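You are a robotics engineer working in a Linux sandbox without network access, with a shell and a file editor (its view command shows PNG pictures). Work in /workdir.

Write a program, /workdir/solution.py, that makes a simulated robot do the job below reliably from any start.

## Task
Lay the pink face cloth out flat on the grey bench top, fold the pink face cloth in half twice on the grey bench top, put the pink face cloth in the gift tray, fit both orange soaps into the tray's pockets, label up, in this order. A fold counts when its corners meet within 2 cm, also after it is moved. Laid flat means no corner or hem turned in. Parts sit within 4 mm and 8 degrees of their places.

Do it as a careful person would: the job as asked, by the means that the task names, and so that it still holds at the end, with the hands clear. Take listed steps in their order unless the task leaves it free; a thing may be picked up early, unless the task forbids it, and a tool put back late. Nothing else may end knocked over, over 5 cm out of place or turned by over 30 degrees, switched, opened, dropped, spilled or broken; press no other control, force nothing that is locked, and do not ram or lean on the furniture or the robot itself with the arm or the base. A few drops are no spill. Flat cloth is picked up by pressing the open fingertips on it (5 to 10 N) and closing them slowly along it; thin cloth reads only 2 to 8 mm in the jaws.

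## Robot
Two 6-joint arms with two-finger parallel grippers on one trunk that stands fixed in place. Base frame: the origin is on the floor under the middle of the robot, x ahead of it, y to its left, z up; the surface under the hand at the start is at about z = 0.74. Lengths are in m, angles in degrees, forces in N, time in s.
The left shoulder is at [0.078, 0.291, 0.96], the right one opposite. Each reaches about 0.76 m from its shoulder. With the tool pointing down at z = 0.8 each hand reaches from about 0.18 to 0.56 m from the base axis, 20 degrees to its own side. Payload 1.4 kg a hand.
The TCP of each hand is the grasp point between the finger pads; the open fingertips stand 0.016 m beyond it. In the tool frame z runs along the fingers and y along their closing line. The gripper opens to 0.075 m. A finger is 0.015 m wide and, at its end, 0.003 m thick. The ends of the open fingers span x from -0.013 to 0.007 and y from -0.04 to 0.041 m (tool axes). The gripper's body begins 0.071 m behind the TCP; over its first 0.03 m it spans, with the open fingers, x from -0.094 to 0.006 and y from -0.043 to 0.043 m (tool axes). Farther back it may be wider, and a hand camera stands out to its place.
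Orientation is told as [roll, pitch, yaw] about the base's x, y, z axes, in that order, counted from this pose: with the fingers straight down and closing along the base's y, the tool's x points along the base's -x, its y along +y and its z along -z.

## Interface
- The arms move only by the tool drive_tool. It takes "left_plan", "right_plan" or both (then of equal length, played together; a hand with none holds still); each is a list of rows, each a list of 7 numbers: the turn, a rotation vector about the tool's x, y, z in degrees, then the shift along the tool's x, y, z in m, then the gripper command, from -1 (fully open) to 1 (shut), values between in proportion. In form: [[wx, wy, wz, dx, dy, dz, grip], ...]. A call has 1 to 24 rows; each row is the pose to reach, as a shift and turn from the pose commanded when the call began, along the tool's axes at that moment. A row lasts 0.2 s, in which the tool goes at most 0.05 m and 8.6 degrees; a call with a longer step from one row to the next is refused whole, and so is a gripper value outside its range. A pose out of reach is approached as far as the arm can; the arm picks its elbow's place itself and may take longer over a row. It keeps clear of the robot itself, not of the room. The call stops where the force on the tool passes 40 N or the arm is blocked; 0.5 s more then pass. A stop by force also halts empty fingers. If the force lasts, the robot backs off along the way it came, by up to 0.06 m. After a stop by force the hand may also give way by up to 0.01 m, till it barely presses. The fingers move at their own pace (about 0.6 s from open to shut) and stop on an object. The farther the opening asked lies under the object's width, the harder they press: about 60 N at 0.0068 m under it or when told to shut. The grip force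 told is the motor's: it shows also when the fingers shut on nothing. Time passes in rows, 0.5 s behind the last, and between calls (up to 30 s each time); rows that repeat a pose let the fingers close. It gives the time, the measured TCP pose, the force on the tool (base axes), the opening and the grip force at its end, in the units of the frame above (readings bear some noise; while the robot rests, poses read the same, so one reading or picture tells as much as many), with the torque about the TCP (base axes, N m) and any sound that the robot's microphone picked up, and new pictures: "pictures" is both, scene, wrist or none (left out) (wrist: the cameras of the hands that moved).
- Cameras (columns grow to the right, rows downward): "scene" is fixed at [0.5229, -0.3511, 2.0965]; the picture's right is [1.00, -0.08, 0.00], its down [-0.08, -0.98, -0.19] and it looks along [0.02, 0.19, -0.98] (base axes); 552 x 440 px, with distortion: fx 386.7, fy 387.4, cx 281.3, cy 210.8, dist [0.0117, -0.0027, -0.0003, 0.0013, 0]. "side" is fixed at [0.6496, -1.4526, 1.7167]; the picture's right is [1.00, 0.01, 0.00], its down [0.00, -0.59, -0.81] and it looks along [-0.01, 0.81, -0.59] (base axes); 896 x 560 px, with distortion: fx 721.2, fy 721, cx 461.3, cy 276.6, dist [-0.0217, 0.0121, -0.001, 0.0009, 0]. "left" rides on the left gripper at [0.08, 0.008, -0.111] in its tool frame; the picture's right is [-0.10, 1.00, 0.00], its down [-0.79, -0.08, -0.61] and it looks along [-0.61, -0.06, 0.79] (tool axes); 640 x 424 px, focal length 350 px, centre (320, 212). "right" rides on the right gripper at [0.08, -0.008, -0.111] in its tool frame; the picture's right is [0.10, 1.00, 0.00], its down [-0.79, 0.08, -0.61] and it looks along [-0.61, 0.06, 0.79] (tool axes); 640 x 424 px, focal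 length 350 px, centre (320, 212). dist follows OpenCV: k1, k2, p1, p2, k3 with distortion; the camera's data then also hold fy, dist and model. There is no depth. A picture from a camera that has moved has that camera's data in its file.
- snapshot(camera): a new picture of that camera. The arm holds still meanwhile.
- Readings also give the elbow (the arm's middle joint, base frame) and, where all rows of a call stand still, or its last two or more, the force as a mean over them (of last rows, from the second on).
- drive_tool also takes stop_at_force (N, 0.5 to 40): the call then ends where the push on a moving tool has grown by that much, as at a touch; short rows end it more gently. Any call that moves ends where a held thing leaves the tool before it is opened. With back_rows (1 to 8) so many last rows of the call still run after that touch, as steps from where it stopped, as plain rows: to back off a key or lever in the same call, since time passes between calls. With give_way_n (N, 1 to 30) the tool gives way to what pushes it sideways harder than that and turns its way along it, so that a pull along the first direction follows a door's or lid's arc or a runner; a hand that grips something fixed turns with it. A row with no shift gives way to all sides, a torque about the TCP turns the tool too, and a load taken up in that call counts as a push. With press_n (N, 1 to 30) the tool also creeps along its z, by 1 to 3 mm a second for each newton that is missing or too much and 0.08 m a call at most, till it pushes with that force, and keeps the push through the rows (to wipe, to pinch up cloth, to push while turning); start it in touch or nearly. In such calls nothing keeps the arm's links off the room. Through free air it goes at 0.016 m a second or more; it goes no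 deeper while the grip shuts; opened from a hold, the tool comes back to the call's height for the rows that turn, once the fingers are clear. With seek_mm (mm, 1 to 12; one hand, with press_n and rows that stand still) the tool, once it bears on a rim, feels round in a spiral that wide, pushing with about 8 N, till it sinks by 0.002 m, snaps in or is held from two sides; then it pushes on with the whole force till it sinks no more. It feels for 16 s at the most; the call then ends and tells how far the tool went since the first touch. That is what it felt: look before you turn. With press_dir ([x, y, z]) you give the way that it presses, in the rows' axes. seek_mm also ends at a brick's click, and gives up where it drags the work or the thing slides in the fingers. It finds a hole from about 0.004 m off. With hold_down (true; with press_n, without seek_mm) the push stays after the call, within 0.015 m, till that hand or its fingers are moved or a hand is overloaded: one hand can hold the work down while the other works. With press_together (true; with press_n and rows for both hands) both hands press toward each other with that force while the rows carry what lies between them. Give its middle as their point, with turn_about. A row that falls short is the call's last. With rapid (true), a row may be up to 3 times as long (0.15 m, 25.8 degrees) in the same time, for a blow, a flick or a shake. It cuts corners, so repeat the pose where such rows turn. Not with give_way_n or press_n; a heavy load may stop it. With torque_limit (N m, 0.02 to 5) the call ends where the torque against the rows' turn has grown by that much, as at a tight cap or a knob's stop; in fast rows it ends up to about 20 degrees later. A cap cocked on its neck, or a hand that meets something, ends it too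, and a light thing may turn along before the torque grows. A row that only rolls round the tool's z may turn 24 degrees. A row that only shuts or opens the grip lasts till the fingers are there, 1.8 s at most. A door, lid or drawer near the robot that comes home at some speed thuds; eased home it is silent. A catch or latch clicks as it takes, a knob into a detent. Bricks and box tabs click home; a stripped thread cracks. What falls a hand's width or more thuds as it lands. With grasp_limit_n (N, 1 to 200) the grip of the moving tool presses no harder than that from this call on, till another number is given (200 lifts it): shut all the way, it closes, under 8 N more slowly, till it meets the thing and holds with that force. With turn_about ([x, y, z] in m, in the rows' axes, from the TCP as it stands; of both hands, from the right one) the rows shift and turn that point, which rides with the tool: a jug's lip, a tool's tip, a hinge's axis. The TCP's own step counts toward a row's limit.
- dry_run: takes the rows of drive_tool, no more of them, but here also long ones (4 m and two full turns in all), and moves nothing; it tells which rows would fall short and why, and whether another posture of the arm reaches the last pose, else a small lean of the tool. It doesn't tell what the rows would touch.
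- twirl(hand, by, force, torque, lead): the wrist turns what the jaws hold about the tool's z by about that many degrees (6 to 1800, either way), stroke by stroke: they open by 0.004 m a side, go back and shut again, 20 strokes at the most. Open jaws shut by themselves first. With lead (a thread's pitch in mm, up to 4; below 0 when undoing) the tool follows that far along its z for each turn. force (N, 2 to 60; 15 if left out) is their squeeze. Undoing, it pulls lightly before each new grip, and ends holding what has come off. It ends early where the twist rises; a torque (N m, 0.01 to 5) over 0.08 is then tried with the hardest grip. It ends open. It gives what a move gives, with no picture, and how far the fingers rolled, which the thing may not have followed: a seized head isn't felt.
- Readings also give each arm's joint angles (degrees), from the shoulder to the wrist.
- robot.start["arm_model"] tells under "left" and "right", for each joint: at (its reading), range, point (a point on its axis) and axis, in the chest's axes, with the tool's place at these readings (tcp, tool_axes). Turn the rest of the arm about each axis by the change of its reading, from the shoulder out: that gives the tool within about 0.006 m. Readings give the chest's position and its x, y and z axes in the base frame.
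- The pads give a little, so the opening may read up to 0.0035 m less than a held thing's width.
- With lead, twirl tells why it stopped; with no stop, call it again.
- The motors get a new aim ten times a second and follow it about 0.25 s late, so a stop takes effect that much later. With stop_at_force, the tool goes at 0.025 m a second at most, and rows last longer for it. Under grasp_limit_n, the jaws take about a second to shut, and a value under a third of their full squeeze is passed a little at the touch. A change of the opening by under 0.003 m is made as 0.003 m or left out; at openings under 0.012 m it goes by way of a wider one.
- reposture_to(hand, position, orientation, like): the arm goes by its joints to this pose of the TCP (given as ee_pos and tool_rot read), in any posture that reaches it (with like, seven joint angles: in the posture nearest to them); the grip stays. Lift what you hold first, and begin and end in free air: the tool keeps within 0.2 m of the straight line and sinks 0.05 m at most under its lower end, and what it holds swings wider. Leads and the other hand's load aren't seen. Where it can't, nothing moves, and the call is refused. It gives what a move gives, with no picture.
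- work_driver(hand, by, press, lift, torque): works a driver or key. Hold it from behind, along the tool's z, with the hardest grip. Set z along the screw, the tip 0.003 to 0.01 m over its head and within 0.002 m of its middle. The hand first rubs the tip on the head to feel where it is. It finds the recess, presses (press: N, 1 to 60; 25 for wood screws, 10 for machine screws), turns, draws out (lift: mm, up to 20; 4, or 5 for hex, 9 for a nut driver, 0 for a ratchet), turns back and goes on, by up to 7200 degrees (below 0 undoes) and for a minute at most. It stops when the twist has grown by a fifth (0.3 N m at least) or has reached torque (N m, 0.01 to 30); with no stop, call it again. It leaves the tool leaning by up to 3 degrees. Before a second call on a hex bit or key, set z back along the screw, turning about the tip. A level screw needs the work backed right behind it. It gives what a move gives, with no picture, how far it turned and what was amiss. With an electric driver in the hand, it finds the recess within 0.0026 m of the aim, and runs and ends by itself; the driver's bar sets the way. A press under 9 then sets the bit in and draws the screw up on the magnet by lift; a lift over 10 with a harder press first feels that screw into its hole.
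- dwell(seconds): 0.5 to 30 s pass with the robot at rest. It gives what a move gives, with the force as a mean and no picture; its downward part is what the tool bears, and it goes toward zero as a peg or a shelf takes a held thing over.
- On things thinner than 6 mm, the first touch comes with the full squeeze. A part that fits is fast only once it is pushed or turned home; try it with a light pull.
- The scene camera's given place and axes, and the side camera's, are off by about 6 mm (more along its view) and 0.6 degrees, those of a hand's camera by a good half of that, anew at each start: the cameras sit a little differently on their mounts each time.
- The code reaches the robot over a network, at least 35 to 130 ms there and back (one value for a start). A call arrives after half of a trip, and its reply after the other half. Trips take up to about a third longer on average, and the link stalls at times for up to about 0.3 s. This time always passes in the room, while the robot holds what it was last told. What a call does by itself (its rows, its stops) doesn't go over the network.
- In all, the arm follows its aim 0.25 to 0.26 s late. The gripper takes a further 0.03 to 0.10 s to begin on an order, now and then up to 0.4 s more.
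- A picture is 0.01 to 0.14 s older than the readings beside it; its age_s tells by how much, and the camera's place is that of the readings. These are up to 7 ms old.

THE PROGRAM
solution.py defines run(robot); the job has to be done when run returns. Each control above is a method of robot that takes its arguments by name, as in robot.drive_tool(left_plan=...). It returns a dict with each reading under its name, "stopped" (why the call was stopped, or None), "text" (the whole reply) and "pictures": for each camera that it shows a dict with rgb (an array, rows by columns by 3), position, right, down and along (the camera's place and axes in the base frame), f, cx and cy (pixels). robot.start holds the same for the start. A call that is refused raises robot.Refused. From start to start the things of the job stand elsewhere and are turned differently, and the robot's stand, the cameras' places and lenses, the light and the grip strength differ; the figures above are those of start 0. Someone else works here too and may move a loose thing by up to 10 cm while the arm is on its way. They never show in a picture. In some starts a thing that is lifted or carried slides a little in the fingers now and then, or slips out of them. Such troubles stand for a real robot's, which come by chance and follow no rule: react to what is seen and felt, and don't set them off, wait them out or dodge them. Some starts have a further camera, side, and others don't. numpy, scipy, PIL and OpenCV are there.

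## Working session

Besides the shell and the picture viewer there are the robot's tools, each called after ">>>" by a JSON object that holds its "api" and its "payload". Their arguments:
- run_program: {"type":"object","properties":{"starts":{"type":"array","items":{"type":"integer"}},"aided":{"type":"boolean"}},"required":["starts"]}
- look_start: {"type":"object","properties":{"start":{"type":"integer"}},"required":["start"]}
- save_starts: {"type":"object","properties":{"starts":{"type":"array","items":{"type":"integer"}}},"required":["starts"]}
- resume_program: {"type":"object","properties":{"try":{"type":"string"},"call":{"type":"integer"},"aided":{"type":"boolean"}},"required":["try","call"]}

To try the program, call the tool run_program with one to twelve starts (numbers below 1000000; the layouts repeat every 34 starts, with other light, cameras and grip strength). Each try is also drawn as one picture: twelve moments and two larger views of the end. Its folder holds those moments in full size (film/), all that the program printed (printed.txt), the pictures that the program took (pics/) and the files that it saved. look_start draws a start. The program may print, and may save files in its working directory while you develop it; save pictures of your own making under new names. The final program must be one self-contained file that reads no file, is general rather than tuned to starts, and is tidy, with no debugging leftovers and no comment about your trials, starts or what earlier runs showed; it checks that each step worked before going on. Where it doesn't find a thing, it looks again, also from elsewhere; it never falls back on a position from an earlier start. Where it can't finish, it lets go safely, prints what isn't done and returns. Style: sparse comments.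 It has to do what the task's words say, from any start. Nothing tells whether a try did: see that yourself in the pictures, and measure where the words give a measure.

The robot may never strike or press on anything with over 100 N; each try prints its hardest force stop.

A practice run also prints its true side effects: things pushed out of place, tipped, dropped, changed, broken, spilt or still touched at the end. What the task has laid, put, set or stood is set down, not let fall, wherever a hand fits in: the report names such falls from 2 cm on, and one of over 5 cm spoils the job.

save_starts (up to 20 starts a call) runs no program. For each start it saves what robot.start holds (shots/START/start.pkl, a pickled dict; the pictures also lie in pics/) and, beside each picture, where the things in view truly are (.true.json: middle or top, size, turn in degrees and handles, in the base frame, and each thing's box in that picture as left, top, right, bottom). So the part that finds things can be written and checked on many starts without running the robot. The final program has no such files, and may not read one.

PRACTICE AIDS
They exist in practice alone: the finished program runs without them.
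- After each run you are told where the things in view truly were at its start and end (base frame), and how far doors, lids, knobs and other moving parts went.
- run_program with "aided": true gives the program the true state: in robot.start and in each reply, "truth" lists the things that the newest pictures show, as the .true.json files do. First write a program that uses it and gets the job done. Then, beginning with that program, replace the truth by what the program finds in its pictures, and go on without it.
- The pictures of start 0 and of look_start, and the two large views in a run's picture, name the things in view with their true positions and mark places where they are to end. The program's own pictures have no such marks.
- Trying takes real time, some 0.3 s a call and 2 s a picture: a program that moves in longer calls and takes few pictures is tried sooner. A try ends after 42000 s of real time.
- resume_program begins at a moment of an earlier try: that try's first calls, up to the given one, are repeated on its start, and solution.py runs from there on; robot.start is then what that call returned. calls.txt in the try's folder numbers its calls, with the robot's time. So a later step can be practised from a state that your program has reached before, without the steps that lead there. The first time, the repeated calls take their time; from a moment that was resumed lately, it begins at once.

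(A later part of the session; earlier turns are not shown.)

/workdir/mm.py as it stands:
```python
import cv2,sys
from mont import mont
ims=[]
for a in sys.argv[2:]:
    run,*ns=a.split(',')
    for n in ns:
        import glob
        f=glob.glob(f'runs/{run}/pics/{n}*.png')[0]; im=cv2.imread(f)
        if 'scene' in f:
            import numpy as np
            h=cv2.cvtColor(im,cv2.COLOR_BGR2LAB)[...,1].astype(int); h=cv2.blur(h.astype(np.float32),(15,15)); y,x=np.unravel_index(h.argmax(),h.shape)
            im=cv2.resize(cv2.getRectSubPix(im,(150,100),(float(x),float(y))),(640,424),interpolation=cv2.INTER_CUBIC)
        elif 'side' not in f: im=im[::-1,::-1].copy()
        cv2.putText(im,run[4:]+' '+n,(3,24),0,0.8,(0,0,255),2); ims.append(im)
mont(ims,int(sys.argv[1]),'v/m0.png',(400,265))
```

```bash
cd /workdir && cat src/z_dev.py src/x31.py src/x38.py src/x43d.py src/x43.py src/x44.py; cat rv.sh q.py st.sh; cat src/f_soap.py
```

```text
import time, traceback
np.set_printoptions(precision=3, suppress=True, linewidth=220)
LOG = open('log.txt', 'w'); T0 = time.time(); TRUTH = {}; NOW = [0]; VAR = {}
def log(*a): print(*a, file=LOG, flush=True)
def dev_reply(r):
    NOW[0] = r.get('time_s', NOW[0])
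    soaps = []
    for t in r.get('truth') or []:
        TRUTH[t['name']] = t
        if 'guest soap' in t['name']: soaps.append(t)
    if soaps: TRUTH['soaps'] = soaps
    extra = [l for l in r['text'].split('\n') if l.startswith(('stopped', 'left hand', 'right hand', 'sound', 'heard'))]
    if extra: log('  |', str(extra)[:230])
def dev_show(rig, hands, tag):
    for h in ([hands] if isinstance(hands, str) else hands):
        p, R = rig.pose(h); L = rig.reply
        log(f"  {tag:7s} t={L['time_s']:.0f} {h[0]} p={p} e={((p - rig.arms[h].goal[0]) * 1000).round(1)} rot={np.round(L[h + '_tool_rot'])} F={np.round(L.get(h + '_mean force', L[h + '_wrist_force']))} w={L[h + '_width']} ff={L[h + '_finger_force']}")
def dev_side(rig):
    try: dev_reply(rig.robot.snapshot(camera='side'))
    except Exception: pass
def dev_outline(o):
    c = TRUTH.get('pink face cloth'); s = ''
    if c:
        oc = np.array(c['own_corners']); s = f"open={c['lies_open']} top={c['top_z']} oc={oc.round(3).tolist()}"
    log(f"LOOK t={NOW[0]:.0f}/{time.time() - T0:.0f} area={o.area / CLOTH ** 2:.2f} angles={[round(k.angle) for k in o.corners]} {s}")
def dev_gaps(tag, u, v):
    c = TRUTH.get('pink face cloth')
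    if not c: return
    oc = np.array(c['own_corners']); B = np.array([u, v])
    log('GAPS', tag, ' '.join(f"{i}-{j}:{((B @ (oc[i, :2] - oc[j, :2])) * 1000).round().astype(int).tolist()}" for i, j in ((1, 0), (2, 3), (0, 3), (1, 2))), 'z', ((oc[:, 2] - BENCH) * 1000).round().astype(int).tolist(), 'max', round(1000 * max(norm(a[:2] - b[:2]) for a in oc for b in oc)))
def which(robot):
    k = np.array(robot.start['pictures']['scene']['position'])
    return min(KEYS, key=lambda i: np.linalg.norm(KEYS[i] - k))

def dev_pose(pose): return f"{(pose[0] * 1000).round(1)} {Rot.from_matrix(pose[1]).as_euler('xyz', degrees=True).round(1)}".replace('  ', ' ')
def dev_misfit():
    t = TRUTH.get('wooden gift tray')
    if not t: return ''
    tray = level_pose(t['centre'], 0.772, t['yaw'])
    fits = [(misfit(level_pose(s['centre'], s['centre'][2], s['yaw']), tray, k), s['tilt']) for s in TRUTH.get('soaps', []) for k in (0, 1)]
    return ' '.join(f"true {(f[0][0] * 1000).round(1)} {f[0][1]:.0f} {f[1]}" for f in fits if norm(f[0][0][:2]) < 0.04) + f" tray {t['centre'][:2]} {t['yaw']}"

def dev_resync(rig):
    for h in HANDS:
        R = tool(55 * SIGN[h]); p = over((0.21, 0.53 * SIGN[h]), 0.17, R)
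        rig.reply = rig.robot.reposture_to(hand=h, position=p.tolist(), orientation=Rot.from_matrix(R @ DOWN).as_euler('xyz', degrees=True).tolist())
        rig.arms[h].sent = rig.arms[h].goal = (p, R)
def true_pairs(u, v):
    """fold 1: {hand: top - bottom}"""
    oc = np.array(TRUTH['pink face cloth']['own_corners']); k = np.argsort(-oc[:, :2] @ v); out = {}
    for h, pair in zip(HANDS, (k[:2], k[2:])):
        b, t = pair[np.argsort(oc[pair, 2])]; out[h] = (t, b)
    return out
def dev_state(tag, u, v):
    c = TRUTH['pink face cloth']; oc = np.array(c['own_corners']); B = np.array([u, v]); P = VAR.get('pairs')
    if not P: return
    r = lambda a: np.round(np.asarray(a) * 1000).astype(int).tolist()
    A, Bq, C, D = P['right'][1], P['right'][0], P['left'][0], P['left'][1]
    d = lambda i, j: r(B @ (oc[i, :2] - oc[j, :2]))
    far = norm(oc[A, :2] - oc[D, :2]) > 0.15
    log('ST', tag, f"B-A{d(Bq, A)} C-D{d(C, D)}" if far else f"B{d(Bq, A)} C{d(C, A)} D{d(D, A)} max={round(1000 * max(norm(a[:2] - b[:2]) for a in oc for b in oc))}",
        'z', r(oc[[A, Bq, C, D], 2] - BENCH), 'A', r(B @ oc[A, :2]), *(['D', r(B @ oc[D, :2])] if far else []), 'top', r(c['top_z'] - BENCH), f't={NOW[0]:.0f}')
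    SHOTS.append((NOW[0], tag, oc[[A, Bq, C, D]].tolist())); __import__('json').dump(SHOTS, open('shots.json', 'w'))
SHOTS = []
dev_gaps = dev_state
def dev_track(tag, job, u, v):
    """own corners (ordered as at the flat look) and fingertips, in u, v"""
    oc = np.array(TRUTH['pink face cloth']['own_corners'])[VAR['order']]; B = np.array([u, v])
    r = lambda a: np.round(np.asarray(a) * 1000).astype(int).tolist()
    f = lambda p: r(np.r_[B @ p[:2], p[2] - BENCH])
    log('TR', tag, 'L tip', f(tips(*job.rig.pose('left'))), 'C', f(oc[0]), 'D', f(oc[3]), 'sh', r(B @ job.shift['left']), '| R tip', f(tips(*job.rig.pose('right'))), 'B', f(oc[1]), 'A', f(oc[2]), 'sh', r(B @ job.shift['right']), 'top', r(TRUTH['pink face cloth']['top_z'] - BENCH))
def dev_order(quad):
    oc = np.array(TRUTH['pink face cloth']['own_corners'])[:, :2]
    VAR['order'] = k = [int(np.argmin(np.linalg.norm((oc - oc.mean(0)) - (q - quad.mean(0)), axis=1))) for q in quad]
    VAR['pairs'] = dict(left=(k[0], k[3]), right=(k[1], k[2]))
def dev_bite(job, spots, u, v):
    job.rig.stay(HANDS, pictures='wrist'); dev_reply(job.rig.robot.snapshot(camera='scene')); dev_track('pinch', job, u, v)
    oc = np.array(TRUTH['pink face cloth']['own_corners'])[VAR['order']]
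    log('BITE', *[f"{h[0]} gauged {(s.at - s.mark) @ u * 1000:.0f} true {265 - (oc[j, :2] - oc[i, :2]) @ u * 1000:.0f}" for (h, s), (i, j) in zip(spots.items(), ((0, 3), (1, 2)))])
def dev_view(job, tag, hand, xy, way):
    P = VAR['pairs']; oc = np.array(TRUTH['pink face cloth']['own_corners'])[[P['right'][1], P['right'][0], P['left'][0], P['left'][1]]]
    rig = job.rig; pic = dict(rig.reply['pictures'][hand]); pic['rgb'] = np.asarray(pic['rgb'], np.uint8)
    __import__('pickle').dump(dict(pic=pic, pose=rig.pose(hand), hand=hand, xy=xy + job.shift[hand], way=way, oc=oc, mounts=rig.arms[hand].mounts, floor=job.floor[hand]), open(f'view_{tag}_{NOW[0]:.0f}.pkl', 'wb'))
    log('  view', tag, hand)

def dev_tray(job, o):
    w = job.spine; c = points_of(job.tray, BED)[:2]; rel = (o.points - c) @ np.array([w, left_of(w)]).T
    log('BED along', (rel[:, 0].min() * 1000).round(), (rel[:, 0].max() * 1000).round(), 'across', (rel[:, 1].min() * 1000).round(), (rel[:, 1].max() * 1000).round(), 'area', round(o.area / CLOTH ** 2, 3), 'overhang', round(job.overhang(o.points), 3), 'tray', job.tray[0][:2].round(3))
def quiet(f):
    def g(*a, **k):
        try: return f(*a, **k)
        except (KeyError, TypeError): return None
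    return g
dev_state, dev_track, dev_order, dev_misfit = map(quiet, (dev_state, dev_track, dev_order, dev_misfit))
def dev_crease(job, quad, u, v, turns):
    if not VAR.get('crease'): return
    rig, keep, out = job.rig, dict(job.shift), []
    for corner, s, R in ((quad[1], 1, turns[1]), (quad[0], -1, turns[0])):
        spot = Spot(corner + s * 0.04 * v + 0.035 * u, corner + s * 0.035 * v, R)
        above = lambda z: job.paths({'left': [spot.stop(0.053, z)]})
        rig.travel({'left': above(0.07)['left'][0][:2]}, 0.053, then=above(0.035), hold=1)
        rig.settle(['left'], 0.003, 2); rig.stay(['left'], pictures='wrist')
        c = job.sight('left', quad, spot.mark, 0.03, z=0.011)
        out += [np.array([u, v]) @ (job.shift['left'] - keep['left']) * 1000 if c is not None else None]
        job.shift = dict(keep); rig.rise(['left'], 0.07)
    log('CREASE', out)

def dev_phase(job, tag, layers):
    if VAR.get('phase') and layers == 1 and 'uv' in VAR:
        job.rig.stay(HANDS, pictures='wrist'); dev_track(tag, job, *VAR['uv']); dev_show(job.rig, HANDS, tag)
real_run=run
def run(robot):
    dev_reply(robot.start); VAR['cap']=CAP
    try: real_run(robot)
    except Exception: log('  | EXC',traceback.format_exc()[-600:])
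    log('END',NOW[0],dev_misfit())
CAP=420
real_run=run
def run(robot):
    dev_reply(robot.start); VAR['cap']=CAP
    Soaps.fill=lambda self:None
    put=Cloth.put_in
    def put_in(self, outline):
        if not outline.is_folded(0.5,0.5): return outline
        VAR['cap']=CAP+80; put(self, outline); raise TimeoutError
    Cloth.put_in=put_in
    try: real_run(robot)
    except TimeoutError: pass
    except Exception: log('  | EXC',traceback.format_exc()[-600:])
    log('END',NOW[0],dev_misfit())
CAP=240
CASES=np.array([[[0.643, -0.242, 0.748], [0.635, -0.271, 0.748], [0.624, -0.281, 0.759], [0.621, -0.269, 0.762]], [[0.526, -0.164, 0.748], [0.517, -0.186, 0.748], [0.513, -0.189, 0.753], [0.516, -0.174, 0.767]], [[0.631, -0.504, 0.748], [0.61, -0.518, 0.748], [0.614, -0.517, 0.758], [0.629, -0.504, 0.767]], [[0.524, -0.513, 0.748], [0.506, -0.518, 0.748], [0.5, -0.52, 0.766], [0.502, -0.521, 0.774]], [[0.607, -0.217, 0.748], [0.608, -0.25, 0.748], [0.604, -0.279, 0.748], [0.619, -0.262, 0.757]], [[0.481, -0.521, 0.748], [0.471, -0.532, 0.75], [0.456, -0.535, 0.756], [0.471, -0.522, 0.766]], [[0.579, -0.141, 0.748], [0.604, -0.132, 0.748], [0.595, -0.148, 0.748], [0.596, -0.131, 0.776]], [[0.562, -0.281, 0.749], [0.556, -0.295, 0.748], [0.552, -0.298, 0.765], [0.558, -0.277, 0.769]], [[0.459, -0.319, 0.748], [0.464, -0.326, 0.751], [0.462, -0.326, 0.76], [0.469, -0.305, 0.765]], [[0.502, -0.426, 0.748], [0.495, -0.428, 0.751], [0.503, -0.432, 0.763], [0.517, -0.424, 0.764]]])
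def setup(robot):
    dev_reply(robot.start); VAR['cap'] = 1e9
    rig = Rig(robot); job = Cloth(rig); dev_resync(rig)
    for h in HANDS: rig.arms[h].width = SPAN
    o = job.look()
    oc = np.array(TRUTH['pink face cloth']['own_corners'])
    case = min(CASES, key=lambda c: norm(c.mean(0) - oc.mean(0)))
    A, B, C, D = min(itertools.permutations(range(4)), key=lambda p: norm(oc[list(p)] - case))
    VAR['pairs'] = dict(left=(C, D), right=(B, A))
    dirs = [heading(bearing(job.tray[1][:, 0]) + t) for t in (0, 90, 180, 270)]
    job.spine = max(dirs, key=lambda u: (o.centre - oc.mean(0)[:2]) @ (u + left_of(u)))
    return rig, job, o
def run(robot):
    try:
        rig, job, o = setup(robot); hand = 'right'
        quad, u, v = job.frame_of(o, job.spine); c = quad.mean(0)
        dev_state('start', u, v); dev_tray(job, o)
        def shot(tag):
            rig.stay([hand], pictures='wrist'); dev_state(tag, u, v); dev_show(rig, hand, tag)
        az = bearing(c - base_of(hand)[:2])
        yaws = sorted((bearing(u) + t for t in (0, 90, 180, 270)), key=lambda y: abs(wrap(y - az)))
        for yaw in yaws:
            turns = job.steady(hand, (c + 0.05 * u, yaw, 0), (c - 0.05 * u, yaw, 0), least=-4)
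            if turns: break
        R = turns[0]; log('yaw', round(wrap(yaw - bearing(u))), 'pitch', round(pitch_of(R)))
        rig.travel({hand: job.paths({hand: [(c, 0.13)]}, {hand: R})[hand][0][:2]}, 0.04, hold=1, pictures='wrist')
        seen = sight_tray(rig.hand_view(hand), job.tray, 0.7)
        if seen is not None: job.shift[hand] = (seen[0] - job.tray[0])[:2]
        log('shift', job.shift[hand])
        def go(*stops, w=0.04, step=0.01, **o):
            return rig.move(job.paths({hand: [(c + x * u + y * v, BED_LEVEL + z, w, R) for x, y, z in stops]}), step=step, **o)
        def pat(x, y, w=0.0, z=0.012, push=4.0):
            go((x, y, 0.05), w=w, step=0.02); go((x, y, z), w=w, push=push, hold=1); go((x, y, 0.05), w=w, step=0.015); shot(f'pat{x*1000:.0f},{y*1000:.0f}')
        def slide(x, y, moves, w=0.04, z=0.012, push=4.0):
            go((x, y, 0.05), w=w, step=0.02); go((x, y, z), w=w, push=push, hold=1); shot('pressed')
            for dx, dy in moves:
                go((x + dx, y + dy, z), w=w, push=push, hold=1, step=0.008); shot(f'slid{dx*1000:.0f},{dy*1000:.0f}')
            go((x + dx, y + dy, 0.05), w=w, step=0.015); shot('up')
        ACTIONS(locals())
        rig.rise([hand], 0.08); rig.stay([hand], pictures='wrist')
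        o = job.look(); dev_state('end', u, v); dev_tray(job, o)
    except Exception: log('  | EXC',traceback.format_exc()[-600:])
    log('END',NOW[0])
def ACTIONS(L):
    L['slide'](0.04, 0.0, [(0.015, 0), (-0.015, 0), (0.015, 0), (0, 0)], w=0.02)
    for x in (0.02, 0.0, -0.02): L['pat'](x, -0.04)
def run(robot):
    try:
        rig, job, o = setup(robot); hand = 'right'
        quad, u, v = job.frame_of(o, job.spine); c = quad.mean(0)
        dev_state('start', u, v); log('u', bearing(u))
        at = (quad[1] + quad[0]) / 2 + 0.042 * u
        level = 0.012
        for k in range(4):
            R = grasps(hand, at + job.shift[hand], [(bearing(u) - 90, 0)], 20)[0][1]
            spot = Spot(at, at, R)
            ok = job.hover(o.points, {hand: spot}, 0.05, 3, 0.06) if k == 0 else job.carry({hand: [(at, 0.04, 0.05)]}, {hand: R})
            job.carry({hand: [(at, BED_LEVEL + level, 0.05)]}, {hand: R}, 0.008, hold=1); dev_show(rig, hand, 'at')
            job.carry({hand: [(at, BED_LEVEL + level, w) for w in np.linspace(0.05, 0.013, 9)] + [(at, BED_LEVEL + level, 0)]}, {hand: R}, hold=3, pictures='wrist')
            job.carry({hand: [(at, 0.05)]}, {hand: R}, pictures='wrist'); dev_state('held', u, v); log('level', level, rig.width(hand))
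            if 0.0062 < rig.width(hand) < 0.0098: break
            level += 0.004 if rig.width(hand) > 0.008 else -0.004
            job.carry({hand: [(at, 0.025), (at, 0.025, 0.05)]}, {hand: R}, hold=1)
        w = left_of(job.ahead); turn = {hand: tool(0)}
        far, near = job.place(0.08, 0.1), job.place(0.08, -0.11)
        job.carry({hand: [(at + 0.03 * u, 0.12)]}, {hand: spot.R}, pictures='wrist'); dev_state('up', u, v)
        job.carry({hand: [(at + 0.06 * u, 0.3), (far, 0.3)]}, turn, 0.035, hold=4); rig.fixed_view(); dev_side(rig); dev_state('hang', u, v)
        job.carry({hand: [(far, 0.22), (far + 0.25 * (near - far), 0.13), (far + 0.6 * (near - far), 0.05), (near, 0.02)]}, turn, 0.025)
        job.let_go(); o = job.look(); dev_side(rig)
    except Exception: log('  | EXC',traceback.format_exc()[-600:])
    log('END',NOW[0])
#!/bin/sh
# last resume: log and pictures
d=$(ls -d runs/$1_start*); grep -vE "^  (sight|holds${2:+|$2})" $d/log.txt | cut -c1-200; python3 mm.py 4 ${d#runs/},$(ls $d/pics | grep png | grep -E "${3:-scene|right|side}" | tail -16 | sed 's/.png//' | tr '\n' ',' | sed 's/,$//')
import re,glob,sys,numpy as np
def nums(s): return [float(x) for x in re.findall(r'-?\d+\.?\d*',s)]
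def rows(runs):
  out=[]
  for r in runs:
    for f in sorted(glob.glob(f'runs/{r}_start*/log.txt')):
        c=dict(name=f.split('/')[1].replace('_start','_'),notes=[]); ph=None
        for l in open(f):
            l=l.rstrip().replace('np.float64','')
            if l in('FOLD1','FOLD2','STOW'): ph=l
            if l.startswith(('NOTE','SHAKE','SLIDE')) or 'stopped in' in l: c['notes'].append((ph or '-')[-1]+':'+l.replace('NOTE ','').strip(" |['")[:12])
            if l.startswith('ST '):
                t=l.split()[1]; n=nums(l.split(t)[1].replace('B-A','').replace('C-D',''))
                if t=='fold1': c['f1']=np.array(n[:4])
                elif 'max=' in l and (t=='fold2' or t not in c or t=='stow'): c[t]=np.array(n[:6]); c[t+'m']=n[6]; c[t+'z']=n[7:11]
            if l.startswith('BED'): c['bed']=nums(l)
            if ph=='STOW' and l.startswith('  pinch'): c['w']=float(re.search(r'w=([\d.]+)',l)[1])*1000; c['ez']=nums(l.split('e=')[1])[2]
            if ph=='STOW' and l.startswith('  gauge'): c['g']=nums(l)
            if ph=='STOW' and l.startswith('  LEVEL'): c['lev']=nums(l)[1:]
        out.append(c)
  return out
f=lambda v:' '.join(f'{int(round(x)):3d}' for x in v)
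if __name__=='__main__':
  R=rows(sys.argv[1:])
  for c in R:
    if 'stow' in c: print(c['name'],'f1',f(c['f1']),'|f2',f(c['fold2']),f"m{c['fold2m']:.0f}",'|d',f(c['stow']-c['fold2']),f"M{c['stowm']:.0f}",'|held',f(c['held']),f"w{c['w']:.1f} ez{c['ez']:.0f} ar{c['bed'][4]:.3f}",*c['notes'])
    else: print(c['name'],'f1',f(c.get('f1',[])),'|f2',f(c.get('fold2',[])),*c['notes'])
  S=[c for c in R if 'stow' in c and c['stowm']<35]
  for k,v in (('f1',[c['f1'] for c in S]),('f2',[c['fold2'] for c in S]),('d',[c['stow']-c['fold2'] for c in S]),('fin',[c['stow'] for c in S]),('bed',[c['bed'][:4] for c in S])):
    print(k.ljust(4),np.round(np.mean(v,0),1).tolist(),np.round(np.std(v,0),1).tolist())
  v=np.array([c['stow'] for c in S]); CD=v[:,2:4]-v[:,4:6]; CB=v[:,2:4]-v[:,0:2]
  print('fin CD',CD.mean(0).round(1),CD.std(0).round(1),'CB',CB.mean(0).round(1),CB.std(0).round(1),'ok',sum(c['stowm']<=20 for c in S),'of',len(R))
#!/bin/sh
for d in /workdir/runs/$1_start*; do echo "== ${d##*start}"; grep -E "^ST (fold1|fold2|stow)|NOTE|stopped|EXC|^SLIDE|^SHAKE${2:+|$2}" $d/log.txt | sed 's/ z \[.*top/ top/' | cut -c1-130; done

# ---------------------------------------------------------------- the soaps

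def seat_of(tray, pocket, flip=0, lift=0.0):
    """The pose of a soap in a pocket, or `lift` above that."""
    return carried(tray, (POCKETS[pocket] + UP * (SOAP[2] - POCKET_DEPTH + lift), rz(math.radians(90 + flip))))


def hand_for(soap, held):
    """The hand's pose that puts a soap, `held` so in its frame, at a pose."""
    R = soap[1] @ held[1].T
    return soap[0] - R @ held[0], R


def misfit(soap, tray, pocket):
    """How a soap lies off its seat: the shift in the tray's axes, the yaw and the tilt."""
    p, R = within(seat_of(tray, pocket), soap)
    return p, wrap(bearing(R[:, 0]), 180), math.degrees(math.acos(min(R[2, 2], 1)))


class Soaps:
    def __init__(self, rig):
        self.rig = rig
        self.seated = set()

    def is_placed(self, soap, tray):
        return any(norm(misfit(soap, tray, k)[0][:2]) < 0.04 for k in self.seated)

    def survey(self):
        tray = self.rig.search(find_tray, 'the tray')
        soaps = self.rig.search(lambda view: [s for s in find_soaps(view) if not self.is_placed(s, tray)], 'a soap')
        log('SURVEY', NOW[0], tray[0], round(bearing(tray[1][:, 0])), [s[0] for s in soaps], DBG); DBG.clear()  #DEV
        return tray, soaps

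    def plan(self, soap, tray):
        """Hand, hold, pocket and flip with which the hand reaches both the soap and its seat."""
        def strain(hand, p, R):
            out = np.r_[unit(p[:2] - base_of(hand)[:2]), 0]
            if not reaches(hand, p, R):
                return math.inf
            return 5 * sum(not reaches(hand, p + k * out + z * UP, R)
                           for k, z in ((-0.01, -0.01), (-0.025, 0), (0.015, 0.02), (0.03, 0.04)))

        plans = []
        for hand, yaw, pitch in itertools.product(HANDS, (90, -90, 0, 180), range(-36, 41, 4)):
            R = tool(yaw, pitch)
            held = within((-TIP * R[:, 2] + 0.009 * abs(R[2, 0]) * UP, R), (np.zeros(3), np.eye(3)))
            cost = 0.6 * abs(pitch) + 6 * (yaw % 180 == 0) + strain(hand, *hand_for(soap, held))
            for pocket, flip in itertools.product({0, 1} - self.seated, (0, 180)) if cost < math.inf else ():
                plans.append((cost + strain(hand, *hand_for(seat_of(tray, pocket, flip), held)),
                              hand, held, pocket, flip))
        plans = [p for p in plans if p[0] < math.inf]
        return min(plans, key=lambda p: p[0])[1:] if plans else None

    def reach(self, hand, soap, held, lift=0.0):
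        p, R = hand_for(soap, held)
        end = tips(p, R)
        return leaning(hand, end[:2], end[2] - BENCH + lift, R)

    def bring(self, hand, pose, step=0.012, within=0.001):
        """Go to a pose with care and take a picture there."""
        done = self.rig.move({hand: [(*pose, None)]}, step=step, hold=1)
        self.rig.settle([hand], within, 3)
        self.rig.stay([hand], pictures='wrist')
        dev_show(self.rig, hand, 'bring')  #DEV
        return done

    def look_for(self, hand, soap, tray):
        """The soap nearest to where one is expected, as the hand's camera sees it, or None."""
        view, xy = self.rig.hand_view(hand), soap[0][:2]
        rough = sorted(find_soaps(view, xy - 0.17, xy + 0.17, soap[0][2]), key=lambda s: norm(s[0] - soap[0]))
        for guess in rough + [soap]:
            found = sight_soap(view, guess)
            log('  soap', guess[0], DBG, None if found is None else dev_pose(found)); DBG.clear()  #DEV
            if found is not None and not self.is_placed(found, tray):
                flip = 180 * (found[1][:, 0] @ soap[1][:, 0] < 0)
                return found[0], found[1] @ rz(math.radians(flip))
        return None

    def take(self, hand, soap, held, tray):
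        """Grip a soap and lift it; returns how it then lies in the hand and where it lay, or None."""
        rig = self.rig
        size = 2 * abs(held[1][1]) @ SOAP
        rig.travel({hand: self.reach(hand, soap, held, 0.11)}, size + 0.018,
                   then={hand: [(*self.reach(hand, soap, held, 0.075), None)]}, hold=1, pictures='wrist')
        for look in range(4):
            seen = self.look_for(hand, soap, tray)
            if seen is None:
                return None
            soap, moved = seen, norm(seen[0] - soap[0])
            if look and moved < 0.008:
                break
            self.bring(hand, self.reach(hand, soap, held, 0.06 if moved > 0.06 else 0.026), 0.02, 0.002)
        self.bring(hand, self.reach(hand, soap, held), 0.008, 0.002)
        log('  at soap', dev_pose(within(rig.pose(hand), sight_soap(rig.hand_view(hand), soap) or soap)), 'want', dev_pose(held), DBG); DBG.clear()  #DEV
        rig.grip([hand], 0.0, hold=3, grasp_limit_n=20)
        dev_show(rig, hand, 'grip')  #DEV
        if abs(rig.width(hand) - size) > 0.006:
            return None
        rig.move({hand: [(*self.reach(hand, soap, held, 0.056), None)]}, step=0.014, hold=1, pictures='wrist')
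        held = self.in_hand(hand, rig.hand_view(hand), held)
        return held and (held, soap)

    def in_hand(self, hand, view, held):
        """How the soap now lies in the hand; None if it is gone."""
        if self.rig.width(hand) < 0.03:
            return None
        pose = self.rig.pose(hand)
        seen = sight_soap(view, carried(pose, held), 0.005)
        log('  held', None if seen is None else dev_pose(within(pose, seen)), DBG); DBG.clear()  #DEV
        return held if seen is None else within(pose, seen)

    def take_stock(self, hand, held, tray):
        """How the soap lies in the hand and where the tray is, by the last picture; None if either is lost."""
        view = self.rig.hand_view(hand)
        held = self.in_hand(hand, view, held)
        if held is None:
            return None
        view.hide(points_of(carried(self.rig.pose(hand), held), CUBE * (SOAP + 0.001)))
        tray = sight_tray(view, tray)
        log('  tray', None if tray is None else dev_pose(tray), DBG); DBG.clear()  #DEV
        return tray and (held, tray)

    def set_in(self, hand, held, tray, pocket, flip):
        """Steer the held soap over the pocket by sight and circle it in; returns the tray's pose, or None."""
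        rig = self.rig

        def at(xy, height):
            p, R = seat_of(tray, pocket, flip, POCKET_DEPTH + height)
            return self.reach(hand, (p + np.r_[xy, 0], R), held)

        if not rig.travel({hand: at((0, 0), 0.037)}, hold=1, pictures='wrist'):
            return None
        looks, pushes, pushed = 0, 0, False
        while pushes < 6 and looks < 8:
            stock = self.take_stock(hand, held, tray)
            if stock is None:
                return None
            held, tray = stock
            soap = carried(rig.pose(hand), held)
            off, yaw, tilt = misfit(soap, tray, pocket)
            log(f'  MISFIT {off * 1000} {yaw:.1f} {tilt:.1f} | {dev_misfit()}')  #DEV
            bias = 0.002 * bool(pushes) * heading(120 * pushes)
            looks += 1
            if pushed and off[2] < POCKET_DEPTH - 0.0028 and abs(off[:2]).max() < 0.0035:
                rig.grip([hand], rig.width(hand) + 0.009, hold=2)
                rig.move({hand: [(*self.reach(hand, soap, held, 0.035), None)]}, step=0.01, hold=1, pictures='wrist')
                return tray
            if pushed:
                rig.move({hand: [(*at(bias, 0.012), None)]}, step=0.01)
                looks, pushes, pushed = 0, pushes + 1, False
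            elif (off[2] < POCKET_DEPTH + 0.01 and abs(yaw) < 2 + 0.5 * looks
                  and norm(soap[0][:2] - seat_of(tray, pocket)[0][:2] - bias) < 0.001 + 0.0004 * looks):
                radii = np.array([0, 2, 3, 4, 4, 5, 5, 6, 6, 7, 7, 7, 6, 5, 4, 2, 0]) / 1000
                rig.move({hand: [(*at(bias + r * heading(51 * k), -0.003 - 0.0005 * k), None)
                                 for k, r in enumerate(radii)]}, step=0.007, hold=1, pictures='wrist')
                dev_show(rig, hand, 'lower')  #DEV
                looks, pushed = 0, True
                continue
            self.bring(hand, at(bias, 0.02 if norm(off[:2]) > 0.015 else 0.006))
        return None

    def put_back(self, hand, held, soap):
        rig = self.rig
        rig.rise([hand], 0.09)
        rig.travel({hand: self.reach(hand, soap, held, 0.05)})
        rig.move({hand: [(*self.reach(hand, soap, held, -0.002), None)]}, step=0.01, hold=1)
        rig.grip([hand], rig.width(hand) + 0.015, hold=2)

    def is_seated(self, hand, tray, pocket):
        view = self.rig.hand_view(hand)
        soap, tray = sight_soap(view, seat_of(tray, pocket), 0.004), sight_tray(view, tray)
        if soap is None or tray is None:
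            log('  SEATED?', DBG); DBG.clear()  #DEV
            return False
        off, yaw, tilt = misfit(soap, tray, pocket)
        log(f'  SEATED {off * 1000} {yaw:.1f} {tilt:.1f} | {dev_misfit()}', DBG); DBG.clear()  #DEV
        return abs(off[:2]).max() < 0.004 and off[2] < 0.0025 and abs(yaw) < 6 and tilt < 10

    def move_one(self, soap, tray, hand, held, pocket, flip):
        log('PLAN', hand, dev_pose(held), pocket, flip)  #DEV
        taken = self.take(hand, soap, held, tray)
        if taken:
            tray = self.set_in(hand, taken[0], tray, pocket, flip)
            if tray and self.is_seated(hand, tray, pocket):
                self.seated.add(pocket)
            elif self.rig.width(hand) > 0.03 and self.rig.squeeze(hand) > 3:
                self.put_back(hand, *taken)

    def fill(self):
        for _ in range(8):
            tray, soaps = self.survey()
            for soap in soaps:
                plan = self.plan(soap, tray)
                if plan:
                    self.move_one(soap, tray, *plan)
                    break
            if len(self.seated) == 2:
                return
        raise Failed(f'{2 - len(self.seated)} of the soaps not seated')
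```

```bash
cd /workdir && cat src/x42.py src/x41.py; cat tl.py; ./rv.sh 066 | tail -30
```

```text
def turn(self, outline):
    log('TURN')
    hand = 'right'; quad, u, v = self.frame_of(outline, self.spine)
    at, to = quad.mean(0), self.place(0.09, -0.07)
    turns = self.steady(hand, (at, bearing(u), 0), (to, bearing(self.ahead), 0))
    R = {hand: turns[0]}
    if (self.hover(quad, {hand: Spot(at, at, turns[0])}, 0.06, 4, 0.07)
            and self.carry({hand: [(at, 0.012)]}, R, 0.01)
            and self.carry({hand: [(at, 0.009)]}, R, push=5.0, hold=1)):
        p = pitch_of(turns[0])
        self.carry({hand: [(at + f * (to - at), 0.009, None, tool(bearing(u) + f * wrap(bearing(self.ahead) - bearing(u)), p)) for f in np.arange(1, 19) / 18]}, None, 0.01, push=5.0, hold=1)
        self.spine = self.ahead
def cycle(self, outline, V):
    log('STOW'); log('VARIANT', V)
    rig, hand, bite = self.rig, 'right', V['bite']
    quad, u, v = self.frame_of(outline, self.spine)
    at = quad[1] + V['inset'] * unit(quad[2] - quad[1]) + bite * v
    w = left_of(self.ahead); home = self.place(0.02 + V['inset'], -0.138 + bite); yaw = bearing(v) - 90
    turns = self.steady(hand, (at - 0.025 * v, yaw, 8), (at, yaw, 40), (home + 0.06 * w + 0.075 * self.ahead, 0, 40), (home, 0, 35), (home - 0.025 * w, 0, 10), least=VAR['least'])
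    if not turns: return self.slide(quad, self.place(0.08, -0.06))
    R = tool(yaw, pitch_of(turns[0])); log('  plans', [(0, round(pitch_of(R)), 0)])
    spot = Spot(at, quad[1] + 0.02 * u, R, v, V.get('step', 0.012))
    if not self.pinch(quad, {hand: spot}, min(bite + 0.018, 0.074), 4, True, 8.0): return
    rig.stay([hand], pictures='wrist'); dev_state('held', u, v)
    if rig.width(hand) < 0.005:
        log('NOTE thin', rig.width(hand)); return self.unroll({hand: spot}, 0.013, bite + 0.012)
    end = Spot(home, None, tool(0, pitch_of(R)), w, 0.008, spot.trim)
    def down(*stops, **options):
        return self.carry({hand: [(end.at + x * w - y * left_of(w), self.floor[hand] + z, None, end.stop(0, 0, 0.004 * (z > 0.03))[3]) for x, y, z in stops]}, **options)
    self.carry({hand: [(spot.at + x * v, z) for x, z in ((0.005, 0.045), (0.025, 0.095), (0.03, 0.18))]}, {hand: spot.stop(0, 0)[3]})
    D = [(x, y * V.get('k', 1), z) for x, y, z in DESCENT]
    down(D[0], step=0.025, hold=1)
    down(*D[1:5], step=0.012)
    down(*D[5:], step=0.01, hold=1, pictures='wrist'); dev_state('down', self.ahead, w)
    self.unroll({hand: end}, V.get('level', 0.013), min(bite + 0.012, 0.074), draw=V.get('draw', 0.0))
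    rig.stay([hand], pictures='wrist')
    self.spine = self.ahead
real_run=run
def run(robot):
    dev_reply(robot.start); VAR['cap']=CAP
    key=int(abs(robot.start['pictures']['scene']['position'][0])*1e4)
    VAR['least']=(6,12,16)[key//7%3]
    Soaps.fill=lambda self:None
    def put_in(self, outline):
        if not outline.is_folded(0.5,0.5): return outline
        VAR['cap']=1e9
        outline = self.attempt(turn, self, outline)
        _, u, v = self.frame_of(outline, self.spine); log('  turned', round(bearing(u)), outline.centre)
        dev_state('fold2', u, v)
        for i in range(N):
            if not 0.2 < outline.area / CLOTH ** 2 < 0.34 or NOW[0] > 400: break
            k=(i+key)%len(VARIANTS)
            outline = self.attempt(cycle, self, outline, dict(VARIANTS[k],k0=k))
            _, u, v = self.frame_of(outline, self.spine)
            dev_state('stow', u, v); log('BED area', round(outline.area / CLOTH ** 2, 3), round(bearing(u)), outline.centre)
        raise TimeoutError
    Cloth.put_in=put_in
    try: real_run(robot)
    except TimeoutError: pass
    except Exception: log('  | EXC',traceback.format_exc()[-600:])
    log('END',NOW[0])
CAP=240; N=5
VARIANTS=[dict(inset=0.03,bite=0.05), dict(inset=0.04,bite=0.05,k=0.8), dict(inset=0.034,bite=0.042,k=0.9)]
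def tamp(self):
    rig, hand = self.rig, 'right'
    end, tray = VAR.pop('landed'); w = end.inward; l = left_of(w); c = points_of(tray, BED)[:2]
    dev_state('open', w, l)
    y = (end.at - c) @ l
    log('  landed', ((end.at - c) @ w * 1000).round(), (y * 1000).round())
    def at(x, y): return c + x * w + y * l
    R = turn_of(-math.radians(6) * np.r_[l, 0]) @ end.R
    z0 = self.floor[hand] + BED_LEVEL
    def go(*stops, **o): return self.carry({hand: [(at(x, y), z, 0.0, R) for x, y, z in stops]}, None, o.pop('step', 0.008), **o) if 0 else rig.move(self.paths({hand: [(at(x, y), z, 0.0, R) for x, y, z in stops]}), step=o.pop('step', 0.008), **o)
    x0 = -HALF_BED + 0.017
    go((x0, y, z0 + 0.055), step=0.015, hold=1); rig.settle([hand], 0.002, 2)
    go((x0, y, z0 + 0.008)); go((x0, y, z0 + 0.001), push=3.0, hold=2, pictures='wrist'); dev_show(rig, [hand], 'bed')
    p, Q = rig.pose(hand); z = tips(p, Q)[2] - BENCH - self.lift[hand]
    log('  bedz', round(1000 * (z - z0), 1)); dev_state('t0', w, l)
    z = min(z, z0 + 0.004) + 0.001
    for L in (0.134, 0.126, 0.118, 0.11):
        x = HALF_BED - L - 0.003
        go((x, y, z), step=0.006, hold=1); rig.settle([hand], 0.002, 1); rig.stay([hand], pictures='wrist'); dev_show(rig, [hand], 'tamp'); dev_state(f'in{L*1000:.0f}', w, l)
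        go((x - 0.025, y, z + 0.001), step=0.008, hold=2, pictures='wrist'); dev_state(f'out{L*1000:.0f}', w, l)
    go((x - 0.025, y, z + 0.06), step=0.012)
real_run=run
def run(robot):
    dev_reply(robot.start); VAR['cap']=CAP; VAR['phase']=1
    Soaps.fill=lambda self:None
    put=Cloth.put_in; stow=Cloth.stow
    def stow2(self,*a):
        stow(self,*a)
        if 'landed' in VAR: tamp(self)
    Cloth.stow=stow2
    def put_in(self, outline):
        if not outline.is_folded(0.5,0.5): return outline
        VAR['cap']=CAP+80; put(self, outline); raise TimeoutError
    Cloth.put_in=put_in
    try: real_run(robot)
    except TimeoutError: pass
    except Exception: log('  | EXC',traceback.format_exc()[-600:])
    log('END',NOW[0],dev_misfit())
CAP=240
import json
def things(f):
    t=json.load(open(f)); return t if isinstance(t,list) else t['things']
LOOK t=235/5 area=0.26 angles=[111, 125, 101, 103] open=0.25 top=0.782 oc=[[0.621, -0.269, 0.762], [0.624, -0.281, 0.759], [0.635, -0.271, 0.748], [0.643, -0.242, 0.748]]
ST start B[-30, 1] C[-41, 9] D[-29, 15] max=43 z [8, 8, 19, 22] A [-175, -682] top 42 t=235
u 84.16685129514943
  carry   t=246 r p=[ 0.578 -0.226  0.774] e=[-1.4  2.8  1.6] rot=[ -0. -12.  -6.] F=[3. 2. 6.] w=0.0497 ff=0.0
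  at      t=246 r p=[ 0.578 -0.226  0.774] e=[-1.4  2.8  1.6] rot=[ -0. -12.  -6.] F=[3. 2. 6.] w=0.0497 ff=0.0
  carry   t=250 r p=[ 0.579 -0.228  0.774] e=[-0.7  1.3  1.5] rot=[ -0. -12.  -6.] F=[0. 1. 6.] w=0.0101 ff=48.0
  carry   t=251 r p=[ 0.577 -0.228  0.801] e=[-2.3  0.7 -4.9] rot=[  0. -13.  -6.] F=[13.  2. -0.] w=0.0097 ff=47.6
ST held B[-10, 5] C[-24, 13] D[-15, 19] max=29 z [8, 14, 32, 46] A [-176, -685] top 68 t=251
level 0.012 0.0097
  carry   t=252 r p=[ 0.583 -0.2    0.875] e=[ 1.6 -0.7 -0.6] rot=[  2. -18.  -6.] F=[-2. -1. -4.] w=0.0097 ff=47.2
ST up B[32, -3] C[20, 6] D[29, 13] max=33 z [8, 93, 109, 124] A [-194, -679] top 144 t=252
  carry   t=258 r p=[0.398 0.237 1.043] e=[-0.2 -0.1 -6.6] rot=[ 48. -26. -11.] F=[ -8. -11.  -5.] w=0.0086 ff=43.2
ST hang B[28, -35] C[17, -26] D[19, -19] max=48 z [112, 260, 269, 289] A [241, -361] top 312 t=258
  carry   t=262 r p=[0.407 0.048 0.781] e=[2.5 9.6 5.3] rot=[ 2. -1. -0.] F=[-11. -10.   2.] w=0.0079 ff=38.9
LOOK t=275/211 area=0.29 angles=[113, 98, 108, 109] open=0.28 top=0.778 oc=[[0.45, 0.01, 0.748], [0.449, 0.045, 0.743], [0.452, 0.077, 0.743], [0.469, 0.093, 0.744]]
END 275.3
```

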